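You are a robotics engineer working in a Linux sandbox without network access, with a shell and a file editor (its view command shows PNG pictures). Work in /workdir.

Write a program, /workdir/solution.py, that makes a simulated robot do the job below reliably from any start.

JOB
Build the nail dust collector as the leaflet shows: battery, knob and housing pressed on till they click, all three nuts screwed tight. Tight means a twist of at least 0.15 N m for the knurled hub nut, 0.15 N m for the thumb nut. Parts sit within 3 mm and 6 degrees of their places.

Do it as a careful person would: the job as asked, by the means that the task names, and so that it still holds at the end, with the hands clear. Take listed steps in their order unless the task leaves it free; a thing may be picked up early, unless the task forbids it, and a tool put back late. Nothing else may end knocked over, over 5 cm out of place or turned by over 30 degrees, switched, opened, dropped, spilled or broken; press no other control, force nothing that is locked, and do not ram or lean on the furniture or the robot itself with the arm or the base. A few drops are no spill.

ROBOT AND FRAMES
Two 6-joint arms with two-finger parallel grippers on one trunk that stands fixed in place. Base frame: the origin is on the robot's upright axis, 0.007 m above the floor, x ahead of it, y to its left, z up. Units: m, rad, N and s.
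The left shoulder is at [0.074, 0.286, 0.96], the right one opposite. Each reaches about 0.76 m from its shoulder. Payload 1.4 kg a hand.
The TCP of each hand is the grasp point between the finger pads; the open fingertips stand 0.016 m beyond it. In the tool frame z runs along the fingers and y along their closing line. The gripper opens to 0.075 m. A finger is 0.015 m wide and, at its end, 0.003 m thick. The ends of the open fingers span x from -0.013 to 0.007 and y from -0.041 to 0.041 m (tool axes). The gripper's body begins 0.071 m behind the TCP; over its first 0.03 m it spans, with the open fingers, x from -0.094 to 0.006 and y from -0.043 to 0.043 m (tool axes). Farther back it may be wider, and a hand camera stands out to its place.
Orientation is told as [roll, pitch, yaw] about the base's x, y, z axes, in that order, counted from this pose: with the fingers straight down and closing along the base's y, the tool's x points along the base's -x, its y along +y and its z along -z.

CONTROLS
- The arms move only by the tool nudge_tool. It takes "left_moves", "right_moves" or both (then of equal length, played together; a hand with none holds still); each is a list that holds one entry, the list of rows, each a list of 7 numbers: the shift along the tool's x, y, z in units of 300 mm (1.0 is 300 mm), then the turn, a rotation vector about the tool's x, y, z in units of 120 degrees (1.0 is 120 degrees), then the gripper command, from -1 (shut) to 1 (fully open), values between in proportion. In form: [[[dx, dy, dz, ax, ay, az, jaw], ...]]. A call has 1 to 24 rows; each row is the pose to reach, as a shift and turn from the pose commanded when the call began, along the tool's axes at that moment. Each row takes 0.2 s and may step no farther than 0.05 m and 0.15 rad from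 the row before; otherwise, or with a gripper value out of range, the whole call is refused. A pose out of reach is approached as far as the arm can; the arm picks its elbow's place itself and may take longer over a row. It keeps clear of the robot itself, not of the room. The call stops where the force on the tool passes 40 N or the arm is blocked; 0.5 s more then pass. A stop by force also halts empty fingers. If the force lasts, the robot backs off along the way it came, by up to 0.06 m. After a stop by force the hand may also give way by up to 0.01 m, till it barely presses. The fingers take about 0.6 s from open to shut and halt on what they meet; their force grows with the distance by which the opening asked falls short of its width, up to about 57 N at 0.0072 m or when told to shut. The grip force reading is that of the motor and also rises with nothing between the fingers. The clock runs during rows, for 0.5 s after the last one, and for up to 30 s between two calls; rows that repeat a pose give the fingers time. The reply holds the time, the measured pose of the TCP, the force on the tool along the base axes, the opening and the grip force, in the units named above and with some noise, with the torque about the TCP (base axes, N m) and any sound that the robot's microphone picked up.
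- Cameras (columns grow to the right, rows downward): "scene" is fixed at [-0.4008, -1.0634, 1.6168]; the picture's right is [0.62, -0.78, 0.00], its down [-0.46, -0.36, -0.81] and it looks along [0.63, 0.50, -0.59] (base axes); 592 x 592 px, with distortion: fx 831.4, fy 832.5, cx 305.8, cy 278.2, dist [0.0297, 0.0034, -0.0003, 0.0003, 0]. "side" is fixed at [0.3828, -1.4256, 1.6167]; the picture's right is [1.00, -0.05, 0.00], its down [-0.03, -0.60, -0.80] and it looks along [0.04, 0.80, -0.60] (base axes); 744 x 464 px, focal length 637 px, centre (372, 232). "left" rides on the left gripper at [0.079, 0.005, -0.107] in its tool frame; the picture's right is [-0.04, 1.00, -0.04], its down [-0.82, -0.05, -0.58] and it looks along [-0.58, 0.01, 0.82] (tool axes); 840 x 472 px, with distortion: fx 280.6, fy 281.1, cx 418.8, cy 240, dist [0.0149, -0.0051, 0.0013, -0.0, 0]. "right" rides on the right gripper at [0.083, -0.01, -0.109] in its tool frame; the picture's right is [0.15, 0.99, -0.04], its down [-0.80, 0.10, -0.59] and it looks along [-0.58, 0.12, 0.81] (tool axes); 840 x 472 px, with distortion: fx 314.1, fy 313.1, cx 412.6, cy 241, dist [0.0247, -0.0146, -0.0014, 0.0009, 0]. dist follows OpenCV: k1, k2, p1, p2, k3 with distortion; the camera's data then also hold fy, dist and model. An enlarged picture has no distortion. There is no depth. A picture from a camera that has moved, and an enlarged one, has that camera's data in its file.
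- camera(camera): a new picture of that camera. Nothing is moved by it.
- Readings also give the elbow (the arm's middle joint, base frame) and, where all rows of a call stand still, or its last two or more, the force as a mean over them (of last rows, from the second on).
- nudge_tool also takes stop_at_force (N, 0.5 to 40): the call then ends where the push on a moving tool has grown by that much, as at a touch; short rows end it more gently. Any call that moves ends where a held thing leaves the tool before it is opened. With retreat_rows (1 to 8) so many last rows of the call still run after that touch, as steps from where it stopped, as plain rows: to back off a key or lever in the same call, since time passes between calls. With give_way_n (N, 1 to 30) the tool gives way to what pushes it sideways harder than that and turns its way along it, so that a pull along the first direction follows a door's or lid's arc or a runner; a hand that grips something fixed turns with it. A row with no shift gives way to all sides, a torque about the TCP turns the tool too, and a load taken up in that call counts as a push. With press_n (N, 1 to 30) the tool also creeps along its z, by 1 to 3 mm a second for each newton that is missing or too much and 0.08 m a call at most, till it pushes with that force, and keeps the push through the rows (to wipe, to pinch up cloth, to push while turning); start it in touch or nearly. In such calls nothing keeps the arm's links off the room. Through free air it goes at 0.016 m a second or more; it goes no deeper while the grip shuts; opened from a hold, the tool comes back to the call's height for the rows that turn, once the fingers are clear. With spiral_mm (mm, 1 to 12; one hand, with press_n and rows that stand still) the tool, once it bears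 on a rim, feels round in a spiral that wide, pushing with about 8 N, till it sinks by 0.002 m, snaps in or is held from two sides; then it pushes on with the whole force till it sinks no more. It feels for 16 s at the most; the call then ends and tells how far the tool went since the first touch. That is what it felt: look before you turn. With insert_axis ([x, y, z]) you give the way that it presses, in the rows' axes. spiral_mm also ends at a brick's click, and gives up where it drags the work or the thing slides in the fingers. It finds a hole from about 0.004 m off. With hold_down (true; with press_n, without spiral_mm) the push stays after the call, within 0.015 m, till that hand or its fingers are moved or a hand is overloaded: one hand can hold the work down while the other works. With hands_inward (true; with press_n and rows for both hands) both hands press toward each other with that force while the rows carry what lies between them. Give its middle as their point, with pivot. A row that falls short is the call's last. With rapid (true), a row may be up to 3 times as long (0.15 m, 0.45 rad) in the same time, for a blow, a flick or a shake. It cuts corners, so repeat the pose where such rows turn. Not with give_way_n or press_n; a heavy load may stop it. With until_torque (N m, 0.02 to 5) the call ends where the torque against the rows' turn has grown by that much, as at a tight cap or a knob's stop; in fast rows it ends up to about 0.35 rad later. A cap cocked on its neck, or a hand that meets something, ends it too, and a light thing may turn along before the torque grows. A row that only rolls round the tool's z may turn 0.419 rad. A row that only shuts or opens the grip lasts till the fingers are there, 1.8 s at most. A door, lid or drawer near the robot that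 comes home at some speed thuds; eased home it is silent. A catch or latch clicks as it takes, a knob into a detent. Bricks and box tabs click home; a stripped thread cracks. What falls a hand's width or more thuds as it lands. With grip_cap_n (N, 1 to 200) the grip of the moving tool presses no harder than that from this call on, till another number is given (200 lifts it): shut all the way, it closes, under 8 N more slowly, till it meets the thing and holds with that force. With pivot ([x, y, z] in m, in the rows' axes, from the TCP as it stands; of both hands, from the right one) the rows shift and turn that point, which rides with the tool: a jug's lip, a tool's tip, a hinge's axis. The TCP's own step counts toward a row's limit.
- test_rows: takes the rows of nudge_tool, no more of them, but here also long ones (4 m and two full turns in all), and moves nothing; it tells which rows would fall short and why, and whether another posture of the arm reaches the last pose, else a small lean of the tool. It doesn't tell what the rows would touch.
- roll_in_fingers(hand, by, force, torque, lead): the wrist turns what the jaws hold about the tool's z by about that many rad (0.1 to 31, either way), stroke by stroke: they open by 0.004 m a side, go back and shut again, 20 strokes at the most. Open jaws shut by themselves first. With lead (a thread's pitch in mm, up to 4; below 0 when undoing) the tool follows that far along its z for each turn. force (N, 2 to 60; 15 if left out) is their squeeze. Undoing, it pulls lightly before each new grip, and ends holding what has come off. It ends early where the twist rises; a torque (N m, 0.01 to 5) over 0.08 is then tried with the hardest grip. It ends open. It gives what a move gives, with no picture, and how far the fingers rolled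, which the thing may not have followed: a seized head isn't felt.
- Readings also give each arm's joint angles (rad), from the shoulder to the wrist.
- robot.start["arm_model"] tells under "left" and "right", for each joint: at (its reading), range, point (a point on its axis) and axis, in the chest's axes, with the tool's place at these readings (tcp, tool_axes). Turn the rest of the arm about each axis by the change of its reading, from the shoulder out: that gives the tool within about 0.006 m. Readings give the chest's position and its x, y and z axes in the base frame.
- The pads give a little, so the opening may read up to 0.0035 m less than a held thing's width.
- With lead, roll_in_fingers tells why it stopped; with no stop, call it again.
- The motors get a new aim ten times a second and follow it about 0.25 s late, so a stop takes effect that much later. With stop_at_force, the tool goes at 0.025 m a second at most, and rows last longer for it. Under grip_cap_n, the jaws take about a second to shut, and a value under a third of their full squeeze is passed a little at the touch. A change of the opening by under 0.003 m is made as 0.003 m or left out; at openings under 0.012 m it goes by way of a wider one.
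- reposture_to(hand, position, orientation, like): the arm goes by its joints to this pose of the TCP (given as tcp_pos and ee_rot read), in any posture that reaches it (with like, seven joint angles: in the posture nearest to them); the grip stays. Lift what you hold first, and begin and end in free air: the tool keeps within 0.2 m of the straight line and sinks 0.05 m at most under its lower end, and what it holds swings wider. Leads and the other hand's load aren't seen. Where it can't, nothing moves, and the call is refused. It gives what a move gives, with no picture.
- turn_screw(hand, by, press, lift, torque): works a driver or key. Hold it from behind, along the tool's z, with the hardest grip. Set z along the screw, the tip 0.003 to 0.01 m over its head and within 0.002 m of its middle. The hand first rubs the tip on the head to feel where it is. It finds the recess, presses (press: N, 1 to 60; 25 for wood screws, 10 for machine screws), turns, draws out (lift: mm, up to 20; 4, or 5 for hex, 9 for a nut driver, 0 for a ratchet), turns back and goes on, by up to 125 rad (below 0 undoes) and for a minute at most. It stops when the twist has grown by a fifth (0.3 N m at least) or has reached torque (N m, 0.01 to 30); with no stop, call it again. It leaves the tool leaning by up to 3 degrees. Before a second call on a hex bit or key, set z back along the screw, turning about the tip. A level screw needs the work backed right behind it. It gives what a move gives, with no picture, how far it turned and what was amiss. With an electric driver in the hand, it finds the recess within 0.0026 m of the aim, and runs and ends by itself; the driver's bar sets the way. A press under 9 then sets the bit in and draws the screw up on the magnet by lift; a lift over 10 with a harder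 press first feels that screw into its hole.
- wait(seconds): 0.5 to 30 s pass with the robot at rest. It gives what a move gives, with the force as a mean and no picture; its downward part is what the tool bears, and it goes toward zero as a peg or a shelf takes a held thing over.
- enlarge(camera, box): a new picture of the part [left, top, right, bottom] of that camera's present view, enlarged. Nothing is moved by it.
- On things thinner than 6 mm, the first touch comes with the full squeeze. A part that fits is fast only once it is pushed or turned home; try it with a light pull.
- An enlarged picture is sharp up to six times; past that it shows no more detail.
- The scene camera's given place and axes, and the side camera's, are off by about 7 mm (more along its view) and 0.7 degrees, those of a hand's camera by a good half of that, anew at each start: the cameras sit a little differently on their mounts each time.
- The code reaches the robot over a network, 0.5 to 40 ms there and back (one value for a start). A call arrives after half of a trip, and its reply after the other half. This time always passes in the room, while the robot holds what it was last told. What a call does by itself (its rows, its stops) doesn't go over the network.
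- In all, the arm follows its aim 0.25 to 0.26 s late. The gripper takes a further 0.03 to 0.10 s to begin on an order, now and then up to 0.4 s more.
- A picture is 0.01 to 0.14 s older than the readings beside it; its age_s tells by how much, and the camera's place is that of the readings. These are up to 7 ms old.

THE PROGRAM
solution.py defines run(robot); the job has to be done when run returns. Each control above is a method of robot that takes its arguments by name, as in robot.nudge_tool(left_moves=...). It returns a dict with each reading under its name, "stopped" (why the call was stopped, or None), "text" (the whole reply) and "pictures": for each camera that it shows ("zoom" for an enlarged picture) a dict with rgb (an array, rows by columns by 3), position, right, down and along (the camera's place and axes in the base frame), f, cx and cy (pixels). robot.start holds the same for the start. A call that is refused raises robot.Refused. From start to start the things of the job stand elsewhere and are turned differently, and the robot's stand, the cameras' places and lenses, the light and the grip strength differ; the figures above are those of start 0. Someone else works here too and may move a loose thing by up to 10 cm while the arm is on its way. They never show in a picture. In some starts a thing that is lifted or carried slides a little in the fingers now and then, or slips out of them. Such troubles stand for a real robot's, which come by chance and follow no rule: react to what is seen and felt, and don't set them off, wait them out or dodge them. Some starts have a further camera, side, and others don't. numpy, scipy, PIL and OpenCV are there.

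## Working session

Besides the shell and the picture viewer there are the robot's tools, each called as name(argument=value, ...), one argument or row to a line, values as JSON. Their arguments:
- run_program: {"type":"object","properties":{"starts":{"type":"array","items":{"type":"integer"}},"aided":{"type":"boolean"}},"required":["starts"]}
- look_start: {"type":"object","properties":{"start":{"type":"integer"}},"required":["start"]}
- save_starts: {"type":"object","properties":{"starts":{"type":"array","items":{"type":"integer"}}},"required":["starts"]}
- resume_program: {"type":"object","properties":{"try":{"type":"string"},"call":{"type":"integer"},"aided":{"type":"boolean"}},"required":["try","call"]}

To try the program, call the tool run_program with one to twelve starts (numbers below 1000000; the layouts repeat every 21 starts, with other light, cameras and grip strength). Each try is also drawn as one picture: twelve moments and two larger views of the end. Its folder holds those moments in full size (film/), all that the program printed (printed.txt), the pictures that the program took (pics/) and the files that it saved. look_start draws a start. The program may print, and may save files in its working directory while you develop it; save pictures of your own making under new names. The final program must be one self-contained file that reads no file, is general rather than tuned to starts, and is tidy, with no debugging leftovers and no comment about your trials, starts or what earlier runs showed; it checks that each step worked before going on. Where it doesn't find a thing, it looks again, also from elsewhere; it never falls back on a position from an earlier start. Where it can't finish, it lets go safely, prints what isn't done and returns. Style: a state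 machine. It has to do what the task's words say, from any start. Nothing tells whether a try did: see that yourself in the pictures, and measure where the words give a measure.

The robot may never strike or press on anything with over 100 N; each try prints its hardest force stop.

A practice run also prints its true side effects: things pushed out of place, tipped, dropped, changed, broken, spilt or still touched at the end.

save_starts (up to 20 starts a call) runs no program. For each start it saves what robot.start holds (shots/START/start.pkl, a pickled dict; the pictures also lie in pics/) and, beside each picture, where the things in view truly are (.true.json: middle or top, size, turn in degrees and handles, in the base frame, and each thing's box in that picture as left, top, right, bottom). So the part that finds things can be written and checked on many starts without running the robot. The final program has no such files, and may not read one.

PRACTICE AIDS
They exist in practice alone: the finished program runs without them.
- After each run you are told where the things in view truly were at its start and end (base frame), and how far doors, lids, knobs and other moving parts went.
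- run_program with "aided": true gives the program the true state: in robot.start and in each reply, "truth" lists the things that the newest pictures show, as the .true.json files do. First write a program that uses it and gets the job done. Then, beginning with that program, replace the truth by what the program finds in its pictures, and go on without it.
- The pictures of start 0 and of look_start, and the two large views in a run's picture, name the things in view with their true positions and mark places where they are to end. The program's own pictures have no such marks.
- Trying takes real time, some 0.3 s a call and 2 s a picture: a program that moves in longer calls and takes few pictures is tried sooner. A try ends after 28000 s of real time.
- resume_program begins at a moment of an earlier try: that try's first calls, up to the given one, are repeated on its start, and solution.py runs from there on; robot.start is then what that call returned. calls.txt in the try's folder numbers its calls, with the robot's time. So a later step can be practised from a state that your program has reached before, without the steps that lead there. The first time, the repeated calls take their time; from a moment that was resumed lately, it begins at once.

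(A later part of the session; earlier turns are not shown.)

```bash
cd /workdir && ls && wc -l src/*.py && cat src/60_plan.py
```

```text
__pycache__
b
cache
dr
exp
lg
pics
runs
shots
sm
solution.py
solution_v5_plain.py
solution_v6_plain.py
src
src_v1
src_v2
src_v3
src_v4
src_v5
src_v6
start0
tools
ts
   125 src/00_geometry.py
    43 src/10_arm.py
   166 src/20_shape.py
    27 src/22_hand.py
   123 src/25_parts.py
   225 src/30_vision.py
   102 src/40_belief.py
   154 src/45_motion.py
   175 src/50_kit.py
   188 src/55_world.py
   181 src/57_scout.py
   377 src/60_plan.py
   294 src/70_hands.py
   352 src/80_job.py
  2532 total


# ---------------------------------------------------------------- choosing grips, places and paths

PICK_GAPS, RELEASE_GAP = (16 * MM, 9 * MM), 9 * MM
TILTS = np.array([0, 7, -7, 14, -14, 21, -21, 28, -28, 35, -35, 41, -41, 44, 46, -46, 48, 50, -50]) * DEG
TIPS = np.array([(x, 0, z) for z, *ends, _, _ in FINGER[:2] for x in ends]) * MM - PINCH
RELAY_COST = 3.0
CARE = 5.0  # An awkward hand counts more at a seat: it sees the seat badly, and a push bends its wrist.
TRUNK_FRONT = 0.167
FAIR_REACH, UTMOST_REACH = 0.665, 0.69
RAKE_GRIPS = [((0, -73, 68), 24, 90), ((-30, -60, 68), 4, 0), ((-30, 60, 68), 4, 0)]


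class Move(collections.namedtuple("Move", "cost arm thing hand width source goal seat catch", defaults=[None] * 8)):
    """The hand takes a thing that has the source pose and brings it to the goal, which lies in the seat if one is named.
    With a catch (another thing and a shift), it serves as a rake from there."""

    def __bool__(self):
        return self.arm is not None


NO_MOVE = Move(math.inf)


def hold(point, yaw, tilt):
    """The hand's pose for a grip. However it is tilted, the fingertips reach equally far down."""
    R = hand_axes(yaw, tilt)
    return pose(point - UP * (np.min(TIPS @ R[2]) + TIPS[0, 2]) - R @ PINCH, R)


def upright_holds(thing):
    """Poses of the hand in a thing's frame, each with the width between the fingers."""
    return [(hold(point * thing.scale, yaw, tilt), width * thing.scale)
            for point, width, yaw in thing.kind.grips for tilt in TILTS]


def toppled_holds(thing):
    lying = pose(thing.shape.middle * thing.scale, thing.upper_side @ rot_y(math.pi / 2))
    length, width, height = np.ptp(thing.corners(inv(lying)), axis=0)
    return [(lying @ hold(UP * max(0.0, 8 * MM - height / 2), k * math.pi / 2, tilt), length if k % 2 else width)
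            for k in range(4) for tilt in TILTS]


def strain(arm, T, rise=0.04, beyond=8 * MM):
    """How awkward tool poses are for an arm; infinite where it cannot reach so far beyond them and rise from there."""
    T = T.copy()
    T[..., :2, 3] += unit(T[..., :2, 3] - arm.base[:2]) * beyond
    low, high = (inverse(arm.base, raised(T, dz)) - arm.faults[:6] for dz in (0.0, rise))
    spare = np.minimum(leeway(low), leeway(high))
    tilt = np.arccos(np.clip(-T[..., 2, :3] @ rot_y(7 * DEG)[:, 2], -1, 1))
    cost = ((tilt / (25 * DEG)) ** 2 + (T[..., 2, 1] / 0.25) ** 2 + 0.15 * low[..., 5] ** 2
            + ramp(-high[..., 2], -1.0, -0.4) ** 2 + 2 * ramp(-spare, -0.2, 0.0) ** 2)
    return np.where(spare > 0.02, cost, math.inf)


def unlikeness(poses, T, per_metre=1.0):
    return np.linalg.norm((poses - T) * (1, 1, 1, per_metre), axis=(1, 2))


def distance_from(arm, points):
    return np.linalg.norm(points[..., :2] - arm.base[:2], axis=-1)


def joint_line(arm, a, b):
    poses = [forward(arm.base, q)[0] for q in np.linspace(a, b, 7)]
    steps = [gap(A, B) for A, B in zip(poses, poses[1:])]
    count = int(6 * max(max(norm(d[:3]) / 0.042, norm(d[3:]) / 0.135) for d in steps)) + 1
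    return list(np.linspace(a, b, count + 1)[1:])


def lifted(arm, q, height):
    """A posture like q with the tool at least so high."""
    T = forward(arm.base, q)[0]
    if height <= T[2, 3]:
        return q
    straight = inverse(arm.base, raised(T, height - T[2, 3]))
    if leeway(straight) > 0.02:
        return straight
    for _ in range(3):
        p = forward(arm.base, q)[0][:3, 3]
        q = q - np.eye(6)[1] * (height - p[2]) / distance_from(arm, p)
    return q


class Planner:
    CELL, ORIGIN, CELLS = 5 * MM, np.array([0.1, -0.9]), (300, 160)

    def __init__(self, world):
        self.world = world
        self.reserved, self.ignored, self.failed_grips, self.pick_gap = [], [], [], PICK_GAPS[0]

    def without(self, things, plan):
        """What a plan would give if these things were not there."""
        self.ignored = things
        try:
            return plan()
        finally:
            self.ignored = []

    def clearance(self, body, bodies, limit):
        """How far a body is from the table, the robot's trunk and the other bodies, up to the limit."""
        shape, scale, T = body
        x, _, z = apply(T, shape.corners * scale).T
        trunk = np.maximum(x - TRUNK_FRONT, z - self.world.right.base[2]).min()
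        limit = min(limit, z.min() - self.world.table.T[2, 3], trunk)
        for other in bodies:
            limit = separation(body, other, limit)
        return limit

    def crowding(self, T, opening, held, bodies):
        """How tight it is for a hand at T that opens so wide round the held body. The fingertips may brush a board."""
        opening, boards = round(min(opening, FULL_OPENING) / MM), [board.shape for board in self.world.boards]
        high, low = ((hand_shape(opening), 1.0, raised(T, dz * MM)) for dz in (5, 2.5))
        tips = self.clearance(high, [body for body in bodies + [held] if body[0] not in boards], 4 * MM) / MM
        if tips < 2:
            return math.inf
        tips = self.clearance(low, [body for body in bodies if body[0] in boards], tips * MM) / MM
        rest = self.clearance((hand_shape(opening, tips=False), 1.0, T), bodies, 14 * MM) / MM
        return math.inf if rest < 3 else ((4 - tips) / 1.5) ** 2 + ((14 - rest) / 6) ** 2

    def cheapest(self, arm, thing, goals, onward, best, seat=None, ghosts=(), holds=None):
        """The best move of a thing to one of the goals, which have these onward costs, if it beats the best so far."""
        swivels = np.array([0, -15, 15, -30, 30] if thing.toppled and not arm.load else [0]) * DEG
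        if arm.load:
            holds, sources = [(inv(thing.local), arm.width)], thing.T[None]
        elif thing.toppled:
            holds = toppled_holds(thing)
            sources = np.array([pose(thing.middle, rot_z(a)) @ shifted(thing.T, -thing.middle) for a in swivels])
        else:
            holds, sources = holds or upright_holds(thing), turned(thing.T, thing.kind.turns)
        weight, rise = (CARE, seat.mouth + 0.02) if seat else (0.5, 0.04)
        foot, bodies = thing.corners(goals[0])[:, 2].min(), self.world.bodies([thing, *self.ignored]) + list(ghosts)
        take, put = np.zeros((len(holds), len(sources))), np.full((len(holds), len(goals)), math.inf)
        for h, (G, width) in enumerate(holds):
            if not arm.load:
                take[h] = strain(arm, sources @ G, beyond=MM) + 0.1 * unlikeness(sources @ G, arm.T) + 25 * swivels ** 2
                take[h] += sum(3 * (unlikeness(sources @ G, failed, 10) < 0.4) for failed in self.failed_grips)
            lowest = apply(goals[0] @ G, hand_shape(round(width / MM)).corners)[:, 2].min()
            if take[h].min() + np.min(onward) < best.cost and lowest > foot - 3 * MM:
                put[h] = weight * strain(arm, goals @ G, rise) + onward
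        taken, placed = {(0, 0)} if arm.load else set(), set()
        for gain in np.linspace(0, 1.5, 500):
            h = np.argmin(take.min(1) + put.min(1))
            (G, width), s, g = holds[h], take[h].argmin(), put[h].argmin()
            if take[h, s] + put[h, g] + gain >= best.cost:
                break
            if (h, s) not in taken:
                taken.add((h, s))
                take[h, s] += self.crowding(sources[s] @ G, width + self.pick_gap, thing.body(sources[s]), bodies)
                if take[h, s] < math.inf and self.world.hides(thing, (sources[s] @ G @ arm.camera.local)[:3, 3]):
                    take[h, s] += 4
            if (h, g) not in placed and take[h, s] < math.inf:
                placed.add((h, g))
                put[h, g] += self.crowding(goals[g] @ G, width + RELEASE_GAP, thing.body(goals[g]), bodies)
            if take[h, s] + put[h, g] < best.cost:
                best = Move(take[h, s] + put[h, g], arm, thing, sources[s] @ G, width, sources[s], goals[g], seat)
        return best

    def spots(self, thing, attitudes, obstacles):
        """Poses on a grid over the table, for each attitude, and a cost for the lack of flat room round each."""
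        world, roomy, flat = self.world, np.zeros(self.CELLS, np.uint8), np.ones(self.CELLS, np.uint8)

        def hull(points, origin=self.ORIGIN):
            return cv2.convexHull(np.rint((points[:, :2] - origin) / self.CELL).astype(np.int32))

        boards = [apply(board.T, board.shape.corners) for board in world.boards]
        cv2.fillConvexPoly(roomy, hull(np.vstack(boards)), 1)
        delicate = thing.kind.small or thing.kind is CHASSIS
        free = cv2.dilate(roomy, np.ones((3, 3)), iterations=0 if delicate else 6)
        cv2.polylines(flat, [hull(board) for board in boards], True, 0)
        for shape, scale, T in obstacles:
            corners = apply(T, shape.corners * scale)
            taller = corners[:, 2] - world.table.T[2, 3] - thing.shape.high[2]
            outline = hull(corners[taller <= max(0.025, taller.min() + MM)])
            for mask, margin in ((free, 0.02), (roomy, 0.02 + np.clip(taller.max(), 0, 0.09))):
                cv2.fillConvexPoly(mask, outline, 0)
                cv2.polylines(mask, [outline], True, 0, round(margin / self.CELL))
        room = np.dstack([cv2.distanceTransform(mask, cv2.DIST_L2, 3) for mask in (free, roomy, flat)]) * self.CELL
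        cells = 3 * np.argwhere(free[::3, ::3])[:, ::-1]
        places = np.column_stack([self.ORIGIN + cells * self.CELL, np.zeros(len(cells))])
        places[:, 2] = world.ground(places, world.things)
        half = int(thing.shape.extent / self.CELL) + 1
        poses, rooms = [], []
        for R in attitudes:
            T = pose(-R @ thing.shape.middle * thing.scale, R)
            corners, footprint = thing.corners(T), np.zeros((2 * half + 1,) * 2, np.uint8)
            cv2.fillConvexPoly(footprint, hull(corners, -half * self.CELL), 1)
            rooms.append(cv2.erode(room, footprint)[cells[:, 1], cells[:, 0]])
            poses.append(np.tile(raised(T, 3 * MM - corners[:, 2].min()), (len(cells), 1, 1)))
            poses[-1][:, :3, 3] += places
        poses, rooms = np.array(poses), np.minimum(rooms, 1.0) / MM
        worst = math.inf, 5.0, math.inf if delicate else 4.0
        lack = np.where(rooms > 6, (np.maximum(0, 25 - rooms) / (14, 14, 12)) ** 2, worst)
        return poses, lack.sum(-1) + 2 * np.linalg.norm(places - thing.middle, axis=-1)

    def finishing_holds(self, thing, seat):
        """The best few ways to hold a thing in its seat: cost, arm and hold."""
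        goals, bodies, found = turned(seat.pose(), seat.turns), self.world.bodies([thing, *self.ignored]), {}
        holds = upright_holds(thing)
        costs = np.array([[strain(arm, goals @ G, seat.mouth + 0.02) for G, _ in holds] for arm in self.world.arms])
        for a, h, g in np.argwhere(np.isfinite(costs))[np.argsort(costs[np.isfinite(costs)])][:200]:
            if (a, h) not in found and len(found) < 8:
                G, width = holds[h]
                tight = self.crowding(goals[g] @ G, width + RELEASE_GAP, thing.body(goals[g]), bodies)
                if tight < math.inf:
                    found[a, h] = (CARE * costs[a, h, g] + tight, self.world.arms[a], G)
        return list(found.values())

    def relay(self, thing, seat, best=NO_MOVE):
        """The best move to a free spot from where the thing gets to its seat well, unless the given one is better.

        It is stood up if that can be done, else laid down flat, and at the worst put down just as it is held."""
        world = self.world
        finishes = self.finishing_holds(thing, seat) if seat else []
        finishes = finishes or [(0.0, self.nearest_arm(world.chassis), G) for k in (1, 5, 9)
                                for G, _ in upright_holds(thing)[k::len(TILTS)]]
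        least = RELAY_COST + min(cost for cost, _, _ in finishes)
        askew = (25 if thing.kind.turns == ROUND else 10) * DEG
        side, yaws = thing.upper_side.T if thing.toppled else np.eye(3), turned(np.eye(4), ROUND)[:, :3, :3]
        ways = [(side, 0.0)]
        if thing.toppled:
            ways += [(rot_y(-askew) @ side, 1.0), (rot_y(-math.pi / 2) @ side, 4 * RELAY_COST)]
        if thing.parent in world.arms:
            ways += [(thing.T[:3, :3], 12 * RELAY_COST)]
        for attitude, extra in ways:
            if least + extra >= best.cost:
                break
            goals, costs = self.spots(thing, yaws @ attitude,
                                      world.bodies([thing, *world.boards, *self.ignored]) + self.reserved)
            standing = goals @ pose(R=attitude.T @ side)
            onward = np.min([cost + strain(arm, standing @ G) for cost, arm, G in finishes], 0)
            onward = np.tile(onward.reshape(thing.kind.turns, -1, goals.shape[1]).min(0), (thing.kind.turns, 1))
            goals, costs = goals.reshape(-1, 4, 4), (costs + onward + RELAY_COST + extra).ravel()
            for arm in self.free_arms(thing):
                reach = distance_from(arm, goals[:, :3, 3])
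                averted = 1 + np.sum(goals[:, :2, 2] * (goals[:, :2, 3] - arm.base[:2]), 1) / reach
                total = costs + (lean(attitude) > 45 * DEG) * (((reach - 0.4) / 0.08) ** 2 + 3 * averted)
                handy = np.argsort(total + (np.maximum(0, reach - 0.45) / 0.1) ** 2)[:3000]
                best = self.cheapest(arm, thing, goals[handy], total[handy], best)
        return best

    def free_arms(self, thing):
        return [arm for arm in self.world.arms if arm.load is thing] or sorted(
            self.world.arms, key=lambda arm: distance_from(arm, thing.middle))

    def nearest_arm(self, thing):
        return min(self.world.arms, key=lambda arm: distance_from(arm, thing.middle))

    def direct(self, thing, goals, seat=None):
        best = NO_MOVE
        for arm in self.free_arms(thing):
            best = self.cheapest(arm, thing, goals, 0.0, best, seat)
        return best

    def bring(self, thing, seat):
        """The next move of a thing on the way to its seat."""
        direct = NO_MOVE if thing.toppled else self.direct(thing, turned(seat.pose(), seat.turns), seat)
        return self.relay(thing, seat, direct)

    def sweep(self, thing):
        """Poses in which the housing, put over a far thing and dipping its far edge, draws that thing into reach."""
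        world, arm, housing = self.world, self.nearest_arm(thing), self.world.housing
        boards = [board.body() for board in world.boards]
        fixed = world.bodies([*world.loose(), *world.boards, *self.ignored])
        floor, turns = world.ground(thing.middle[None], world.things)[0], sorted(range(-70, 71, 2), key=abs)
        for dip, skew, turn in np.array(list(itertools.product((10, 13, 16), (20, 10, 5, 0, -5), turns))) * DEG:
            R, side = rot_z(heading(arm.base - thing.middle) + turn), math.copysign(1, turn)
            shifts = np.arange(0, 0.24, 0.012)[:, None] * R[:, 0]
            near = distance_from(arm, thing.middle + shifts) < FAIR_REACH
            shifts = shifts[:near.argmax() + 2]
            attitude = R @ rot_x(-side * dip) @ rot_y(-3 * DEG) @ rot_z(side * skew)
            T = pose(thing.middle, attitude) @ pose((0.036, -side * 0.036, 0))
            T = raised(T, floor + 3 * MM - housing.corners(T)[:, 2].min())
            needs = [(thing, raised(thing.T, 5 * MM), boards + fixed, 2 * MM),
                     (housing, T, boards, 0.5 * MM), (housing, T, fixed, 9 * MM)]
            if near.any() and all(separation(mover.body(shifted(start, shift)), body, room) >= room
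                                  for mover, start, bodies, room in needs for shift in shifts for body in bodies):
                return [shifted(T, shift) for shift in shifts]
        return []

    def rake(self, thing):
        """A move that takes the housing high up, where the hand can lean far, and puts it over a far thing."""
        housing, poses = self.world.housing, self.sweep(thing)
        if not poses:
            return NO_MOVE
        holds = [(G, width * MM * housing.scale) for point, width, yaw in RAKE_GRIPS for tilt in range(10, 76, 5)
                 for G in turned(np.eye(4), 2) @ hold(np.array(point) * MM * housing.scale, yaw * DEG, tilt * DEG)]
        move = self.cheapest(self.nearest_arm(thing), housing, turned(poses[0], 4), 0.0, NO_MOVE, holds=holds)
        return move._replace(catch=(thing, (poses[-1] - poses[0])[:3, 3]))

    def berth(self):
        """A better place for the chassis, if there is one. It leaves room to rake a far part in and to lean over to it."""
        world, chassis = self.world, self.world.chassis

        def covers(point, radius):
            local = np.abs(np.einsum("nij,ni->nj", poses[:, :2, :2], point[:2] - poses[:, :2, 3]))
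            return np.linalg.norm(np.maximum(0, local - chassis.shape.high[:2] * chassis.scale), axis=1) < radius

        attitudes = [rot_z(heading(chassis.T[:3, 0]) + turn * DEG) for turn in (0, -10, 10)]
        poses, costs = self.spots(chassis, attitudes, [])
        poses = np.vstack([chassis.T[None], *poses])
        reach = distance_from(self.nearest_arm(chassis), poses @ (FAN_X * MM, 0, 0, 1))
        costs = np.append(0, 0.4 * costs + RELAY_COST + [[0], [0.2], [0.2]])
        costs += (np.maximum(0, np.abs(reach - 0.41) - 0.03) / 0.035) ** 2
        costs += 100 * np.maximum(0, np.linalg.norm((poses - chassis.T)[:, :3, 3], axis=1) - 0.16)
        for thing in world.loose():
            arm, place = self.nearest_arm(thing), thing.middle
            bother = 0.3 if thing.toppled else 0.5 + 35 * thing.shape.extent
            costs[1:] += bother * covers(place, thing.shape.extent + 0.02)[1:]
            too_far = thing.kind.small and distance_from(arm, place) > UTMOST_REACH
            sweep = too_far and self.without([chassis], lambda: self.sweep(thing))
            if sweep:
                place = place + (sweep[-2] - sweep[0])[:3, 3]
                corners = apply(sweep[-1], world.housing.shape.corners[::3])
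                costs += 40 * np.any([covers(corner, 0.012) for corner in corners], 0)
            if distance_from(arm, place) > 0.63:
                costs[1:] += 8 * covers(place - 0.135 * unit((place - arm.base) * (1, 1, 0)), 0.05)[1:]
        return poses[costs.argmin()] if costs.argmin() else None

    def in_the_way(self, but):
        """The loose things that lie where room is reserved, or could not be taken once that room is filled."""
        def hemmed_in(thing):
            goals = raised(turned(thing.T, 1 if thing.toppled else thing.kind.turns), 0.01)
            return not any(self.cheapest(arm, thing, goals, 0.0, Move(8.0), None, self.reserved) for arm in self.world.arms)

        gaps = [(min(separation(thing.body(), ghost, 0.15) for ghost in self.reserved), thing)
                for thing in self.world.loose() if thing.kind is not but]
        return [thing for room, thing in gaps if room < 0.01 or (room < 0.15 and but is HOUSING and hemmed_in(thing))]

    def hindrances(self, thing, errand):
        """Loose things that stand in the way of an errand with this one. As each is named, the errand's room is reserved."""
        reserved = self.reserved
        others = sorted(set(self.world.loose()) - {thing}, key=lambda other: norm(other.middle - thing.middle))
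        for group in [[other] for other in others] + [[other for other in others if other.kind.small], others]:
            self.reserved = reserved
            move = self.without(group, errand)
            if move and group:
                room = [(hand_shape(round((move.width + self.pick_gap) / MM)), 1.0, move.hand), thing.body(move.goal)]
                self.reserved = reserved + room
                yield min(group, key=lambda other: min(separation(other.body(), body, 0.3) for body in room))

    def stroke(self, seat):
        """The longest turn that an arm can give a nut in one grip: the arm, and the hand's poses in the nut's frame."""
        nut, best, turner = seat.thing, [], None
        (point, width, _), bodies = nut.kind.grips[0], self.world.bodies([nut])
        for arm, tilt in itertools.product(self.free_arms(nut), TILTS[TILTS >= 0]):
            run, longest = [], best
            for yaw in heading(seat.pose()[:3, :3].T @ (nut.middle - arm.base)) + np.arange(2.0, -2.0, -0.135):
                G = hold(point * nut.scale, yaw, tilt)
                T = seat.pose() @ G
                fits = strain(arm, T) < math.inf and self.crowding(T, width + 0.012, nut.body(seat.pose()), bodies) < 2
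                run = run + [G] if fits else []
                longest = max(longest, run, key=len)
            if len(longest) > 1.1 * len(best):
                best, turner = longest, arm
        if len(best) < 4:
            raise Setback(f"no arm can turn the {nut.name}")
        return turner, np.array(best)

    def path(self, arm, T, opening):
        """Postures that lead to a tool pose over whatever is in the way, no higher than needed."""
        ends, bodies = [arm.true_q, inverse(arm.base, T)], self.world.bodies([arm.load])

        def room(H):
            limit = self.clearance((hand_shape(round(opening / MM)), 1.0, H), bodies, 0.02)
            return self.clearance(arm.load.body(H @ arm.load.local), bodies, limit) if arm.load else limit

        needed = [min(0.008, room(arm.T) - 4 * MM), 0.016, min(0.008, room(T) - 4 * MM)]
        heights = min(arm.T[2, 3], T[2, 3]) + np.arange(0, 0.32, 0.015)
        for share, height in itertools.product((1.0, 0.3), heights):
            stops = [ends[0], *(lifted(arm, q, height) for q in ends), ends[1]]
            legs = [[] if a is b else joint_line(arm, a, b) for a, b in zip(stops, stops[1:])]
            if all(room(H) >= min(least, least * share) for first, leg, least in zip(stops, legs, needed)
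                   for H in dense([forward(arm.base, q)[0] for q in [first] + leg], 0.02)):
                return sum(legs, [])
        raise Setback(f"the {arm.side} arm has no clear path")
```

```bash
cd /workdir && cat src/80_job.py
```

```text
# ---------------------------------------------------------------- the job as a state machine

State = enum.Enum("State", "SURVEY SEARCH CHOOSE UNCOVER APPROACH GRASP CARRY RAKE SET_DOWN INSERT PRESS RELEASE "
                           "CHECK SCREW RECOVER GIVE_UP FINISH END")


class Job:
    """Each state is the method of that name. It gives the next state, or raises a Setback."""
    MOST_SETBACKS, MOST_MOVES = 9, 18

    def __init__(self, robot):
        self.world = world = World(robot)
        self.scout, self.planner = Scout(world), Planner(world)
        self.hands = Hands(world, self.scout, self.planner)
        self.seats = leaflet_steps(*(world.all(kind)[0] for kind in (CHASSIS, MOTOR, IMPELLER, HUB_NUT, HOUSING, GRILLE)))
        self.arm, self.errand, self.move, self.troubled = world.right, None, NO_MOVE, None
        self.berth, self.berthed, self.fumbles, self.picked, self.to_put_aside = None, False, 0, NO_MOVE, []
        self.setbacks, self.moves = collections.Counter(), collections.Counter()

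    def run(self):
        state = State.SURVEY
        while state is not State.END:
            try:
                state = getattr(self, state.name.lower())()
            except Exception as trouble:
                print(f"{state.name}: {trouble}")
                self.setbacks[self.seat] += 1
                self.troubled = state
                if state in (State.GIVE_UP, State.FINISH):
                    state = State(state.value + 1)
                else:
                    state = State.RECOVER if self.setbacks[self.seat] < self.MOST_SETBACKS else State.GIVE_UP
        undone = [f"{seat.kind.name} {seat.fixing or 'put in place'}" for seat in self.seats if not seat.done]
        print("Not done: " + "; ".join(undone) + "." if undone else "The dust collector is built.")

    @property
    def seat(self):
        return next((seat for seat in self.seats if not seat.done), None)

    @property
    def missing(self):
        return [thing for thing in self.world.things if not thing.known and thing.kind is not LEAFLET]

    def scan(self):
        return self.scout.scan([arm.camera for arm in self.world.arms] + self.world.fixed)

    def look_about(self):
        for stances in LOOKOUTS:
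            if self.missing:
                self.hands.spread_out(stances)
                self.scan()

    def take_back(self, seats):
        """Has the parts of these steps taken off again and put aside."""
        self.to_put_aside = [seat.thing for seat in seats]
        for seat in seats:
            seat.thing.attach(self.world.table)
            seat.vacate()
        self.world.chassis.loosen(spread((5, 5, 0), (0, 0, 2)))

    def survey(self):
        """Finds the parts and the boards."""
        world, hands = self.world, self.hands
        hands.spread_out(PARKED)
        for arm in world.arms:
            world.find_fingers(arm)
        self.scan()
        if not world.chassis.known:
            self.look_about()
        if not world.chassis.known:
            raise Setback("the chassis was not found")
        hands.circle(self.planner.nearest_arm(world.chassis), world.chassis)
        self.look_about()
        hands.spread_out(PARKED)
        self.scout.map_table(self.scan())
        for thing in [world.chassis, *world.loose()]:
            world.rest(thing)
        return State.CHOOSE

    def search(self):
        """Finds again what was moved or dropped."""
        self.scan()
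        self.look_about()
        if self.missing:
            self.scout.mistaken.clear()
        return State.CHOOSE

    def choose(self):
        """Decides what is to be moved next."""
        world, planner, seat = self.world, self.planner, self.seat
        if seat is None:
            return State.FINISH
        if self.moves[seat] > self.MOST_MOVES:
            return State.GIVE_UP
        if not world.chassis.known:
            raise Setback("the chassis was not found")
        if seat.thing:
            return State.SCREW
        if not self.berthed and self.berth is None:
            self.berth = planner.berth()
            self.berthed = self.berth is None
        for planner.pick_gap in PICK_GAPS:
            for self.errand in self.errands():
                self.move = self.errand()
                if self.move:
                    self.moves[seat] += 1
                    return State.CARRY if self.move.arm.load else State.APPROACH
        return State.UNCOVER

    def uncover(self):
        """Takes back the last steps, if that frees a part that has fallen in under the fan.

        Else the part may have been seen wrongly and is sought anew. If the trouble lasts, so is the leaflet."""
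        planner, kind, self.to_put_aside = self.planner, self.seat.kind, []
        done = [seat for seat in reversed(self.seats) if seat.done]
        steps = list(itertools.takewhile(lambda seat: seat.kind in (IMPELLER, MOTOR), done))
        buried = [thing for thing in self.world.loose() if thing.kind is kind and kind.small]
        for count, thing in itertools.product(range(1, len(steps) + 1), buried):
            if planner.without([seat.thing for seat in steps[:count]], lambda: planner.relay(thing, None)):
                self.take_back(steps[:count])
                self.to_put_aside.append(thing)
                return State.CHOOSE
        for thing in self.world.things:
            if thing.kind is kind or thing.kind is LEAFLET and self.setbacks[self.seat] > 2:
                thing.known = bool(thing.seat) or thing is self.arm.load
        raise Setback(f"no {kind.name} is in sight and in reach")

    def errands(self):
        """Planners of the moves that would help now, the most urgent first."""
        world, planner, seat, held = self.world, self.planner, self.seat, self.arm.load

        def bringing(thing):
            return lambda: planner.bring(thing, seat)

        def raking(thing):
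            return lambda: planner.rake(thing)

        def aside(thing):
            own = next((other for other in self.seats
                        if other.kind is thing.kind and not other.done and other.host not in world.loose()), None)
            return lambda: own and planner.relay(thing, own) or planner.relay(thing, None)

        def berthing():
            return planner.direct(world.chassis, self.berth[None])

        def clearing(thing, errand, depth):
            for other in planner.hindrances(thing, errand):
                yield from clearing(other, aside(other), depth - 1) if depth else [aside(other)]

        if held is world.chassis:
            yield berthing
        elif held:
            due = held.kind is seat.kind and self.berthed and self.fumbles < 2 and not self.to_put_aside
            yield bringing(held) if due else aside(held)
        if held:
            yield lambda: self.picked
        if self.to_put_aside:
            yield aside(self.to_put_aside[0])
            return
        if not self.berthed:
            planner.reserved = [world.chassis.body(self.berth)]
            yield from [aside(thing) for thing in planner.in_the_way(CHASSIS)] or [berthing]
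            self.berthed = True
        planner.reserved = reserved = [world.housing.body(raised(other.pose(), 0.015)) for other in self.seats
                                       if other.kind is HOUSING and not other.done]
        if seat.kind is HOUSING and self.moves[seat] < 4:
            yield from map(aside, planner.in_the_way(HOUSING))
        wanted = sorted((thing for thing in world.loose() if thing.kind is seat.kind),
                        key=lambda thing: norm(thing.middle - seat.pose()[:3, 3]))
        yield from map(bringing, wanted)
        for depth, thing in itertools.product((0, 1), wanted):
            planner.reserved = reserved
            yield from clearing(thing, bringing(thing), depth)
        for thing in wanted:
            far = distance_from(planner.nearest_arm(thing), thing.middle) > FAIR_REACH
            if far and thing.kind.small and world.housing in world.loose():
                planner.reserved = reserved + [world.housing.body(T) for T in planner.sweep(thing)]
                yield from map(aside, planner.in_the_way(HOUSING))
                yield raking(thing)
                yield from clearing(world.housing, raking(thing), 0)

    def replan(self):
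        self.move = self.errand()
        if not self.move:
            raise Setback("no way to go on with this part")

    def approach(self):
        """Comes down over the part in stages, and plans the grip anew from each closer look."""
        thing, seat = self.move.thing, self.seat
        for stage in range(5):
            self.arm, hover = self.move.arm, self.hands.hover(self.move, 0.02 if stage else 0.06)
            miss = gap(hover, self.arm.T)
            if stage > 1 and norm(miss[:2]) < 5 * MM and norm(miss[3:]) < 4 * DEG:
                return State.GRASP
            self.hands.make_way(self.arm)
            self.hands.travel(self.arm, hover, min(FULL_OPENING, self.move.width + self.planner.pick_gap))
            if stage < 4:
                self.hands.inspect(self.arm, thing, afresh=stage == 0)
                unpressed = seat.fixing == RAM or seat.fixing == CLICK and not self.arm.clicked
                if thing.kind is seat.kind and seat.holds(thing) and not (unpressed or self.to_put_aside):
                    return State.CHECK
                self.replan()
        return State.GRASP

    def grasp(self):
        """Takes the part. A grip that fails is avoided the next time."""
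        self.fumbles, self.picked = 0, self.move._replace(goal=raised(self.move.source, 3 * MM), seat=None, catch=None)
        self.arm.clicked = False
        self.planner.failed_grips.append(self.move.hand)
        self.hands.grasp(self.move)
        self.planner.failed_grips.clear()
        self.replan()
        return State.CARRY

    def carry(self):
        """Brings the part over its goal."""
        seat = self.move.seat
        self.hands.carry(self.arm, raised(self.move.goal, seat.mouth + 0.018 if seat else 0.018))
        return State.INSERT if seat else State.RAKE if self.move.catch else State.SET_DOWN

    def rake(self):
        """Draws a far part into reach with the held one."""
        self.hands.watch(self.arm, self.arm.load)
        self.hands.check_turn(self.arm.load, self.move.goal)
        self.hands.drag(self.arm, self.move.goal, *self.move.catch)
        return State.CHOOSE

    def set_down(self):
        """Puts the part on the table, and sees how it has come to lie."""
        thing = self.arm.load
        self.hands.watch(self.arm, thing)
        self.hands.check_turn(thing, self.move.goal)
        self.hands.touch_down(self.arm, self.move.goal)
        self.hands.let_go(self.arm, self.world.table)
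        self.berthed |= thing is self.world.chassis
        self.to_put_aside = [other for other in self.to_put_aside if other is not thing]
        self.hands.inspect(self.arm, thing, afresh=lean(thing.T) > 8 * DEG)
        self.world.rest(thing)
        return State.CHOOSE

    def insert(self):
        """Lines the part up with its seat and slides it in."""
        self.hands.lower(self.arm, self.seat)
        return State.PRESS if self.seat.fixing in (CLICK, RAM) else State.RELEASE

    def press(self):
        """Pushes till a click is heard."""
        seat = self.seat
        self.hands.press(self.arm, seat)
        if seat.fixing == CLICK:
            return State.RELEASE
        seat.host.seat.take(seat.host, home=True)
        seat.done = True
        return State.CHOOSE

    def release(self):
        """Lets go of a part in its seat, and sees where it has come to rest."""
        seat, thing = self.seat, self.arm.load
        self.hands.let_go(self.arm, seat.host)
        if seat.fixing == CLICK:
            thing.put(seat.host, seat.nearest(thing.T), spread(0.4, 0.5))
        else:
            above = 0.0 if thing.kind is DAMPER else max(0.0, seat.misfit(thing)[1])
            thing.put(seat.host, seat.nearest(thing.T, above), spread((0.7, 0.7, 4), 2))
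        self.hands.watch(self.arm, thing, seat.landmarks)
        return State.CHECK

    def check(self):
        """Ticks a step off if the part was seen in its place. A housing that has clicked needs no further push."""
        seat, thing = self.seat, self.move.thing
        if not seat.holds(thing):
            raise Setback(f"the {thing.name} does not sit in its place")
        seat.done = seat.fixing != THREAD
        seat.take(thing, home=self.arm.clicked if thing.kind is HOUSING else seat.done)
        if thing.kind is HOUSING and self.arm.clicked:
            self.seat.done = True
        return State.CHOOSE

    def screw(self):
        """Turns the nut stroke by stroke, till it is down and a new grip finds it tight.

        A nut that draws its part down may slacken its fellow, which is therefore tried once more."""
        seat, nut = self.seat, self.seat.thing
        self.arm, holds = self.planner.stroke(seat)
        self.hands.make_way(self.arm)
        self.hands.travel(self.arm, seat.pose(seat.mouth + 0.015) @ holds[0], nut.kind.grips[0][1] + 0.012)
        turns, stops = 0.0, 0
        while turns < 16 and stops < 6:
            angle, stopped, tight = self.hands.turn(self.arm, seat, holds)
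            turns, stops = turns + angle / (2 * math.pi), (stops + 1) * stopped
            if tight and stops > 1 and angle < 40 * DEG and seat.misfit(nut)[1] < 3.5 * MM:
                for fellow in self.seats:
                    if fellow.kind is seat.kind and fellow.done and not fellow.retried:
                        fellow.done, fellow.retried = False, True
                seat.done = True
                self.arm.rise(0.03)
                return State.CHOOSE
        raise Setback(f"the {nut.name} does not come tight")

    def recover(self):
        """Ends any push, lets go of a part that is no longer held well, and gets the hand clear.

        A housing that twice fails to click is taken off and seated anew."""
        arm, thing, seat = self.arm, self.arm.load, self.seat
        caught = thing and seat.has_caught(thing)
        reply = self.world.robot.wait(seconds=1.0)
        for each in self.world.arms:
            each.read(reply)
        arm.relax()
        if thing:
            self.fumbles += 1
            unfit = self.troubled is State.GRASP or self.troubled is State.SET_DOWN and (self.fumbles > 2 or not thing.known)
            thing.known = arm.grips
            if arm.grips and self.move.seat is seat and (arm.clicked or caught):
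                return State.PRESS if seat.fixing == RAM else State.RELEASE
            if self.troubled is State.PRESS and seat.fixing == RAM and self.fumbles > 1:
                self.take_back([seat.host.seat])
            if arm.grips and unfit:
                self.hands.feel_down(arm)
            if unfit or not arm.grips:
                thing.attach(self.world.table)
                arm.load, thing.known, thing.dropped = None, False, True
        if not arm.load:
            arm.jaws(max(arm.opening, arm.width + RELEASE_GAP))
        height = min(arm.T[2, 3] + (0.035 if arm.load else 0.07), self.world.table.T[2, 3] + 0.2)
        arm.move(arm.aims_for([lifted(arm, arm.true_q, height)]), pace=0.008)
        arm.aim = arm.reading
        return State.SURVEY if not self.world.boards else State.SEARCH if self.missing else State.CHOOSE

    def give_up(self):
        """Puts back what is still held."""
        if self.arm.load and self.arm.grips:
            self.move = self.picked
            self.arm.rise(0.03)
            self.carry()
            self.hands.touch_down(self.arm, self.move.goal)
            self.hands.let_go(self.arm, self.world.table)
        return State.FINISH

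    def finish(self):
        """Takes the hands away."""
        if not (self.arm.load and self.arm.grips):
            self.arm.load = None
            self.arm.jaws(self.arm.width + RELEASE_GAP)
        self.hands.spread_out(PARKED)
        return State.END


def run(robot):
    Job(robot).run()
```

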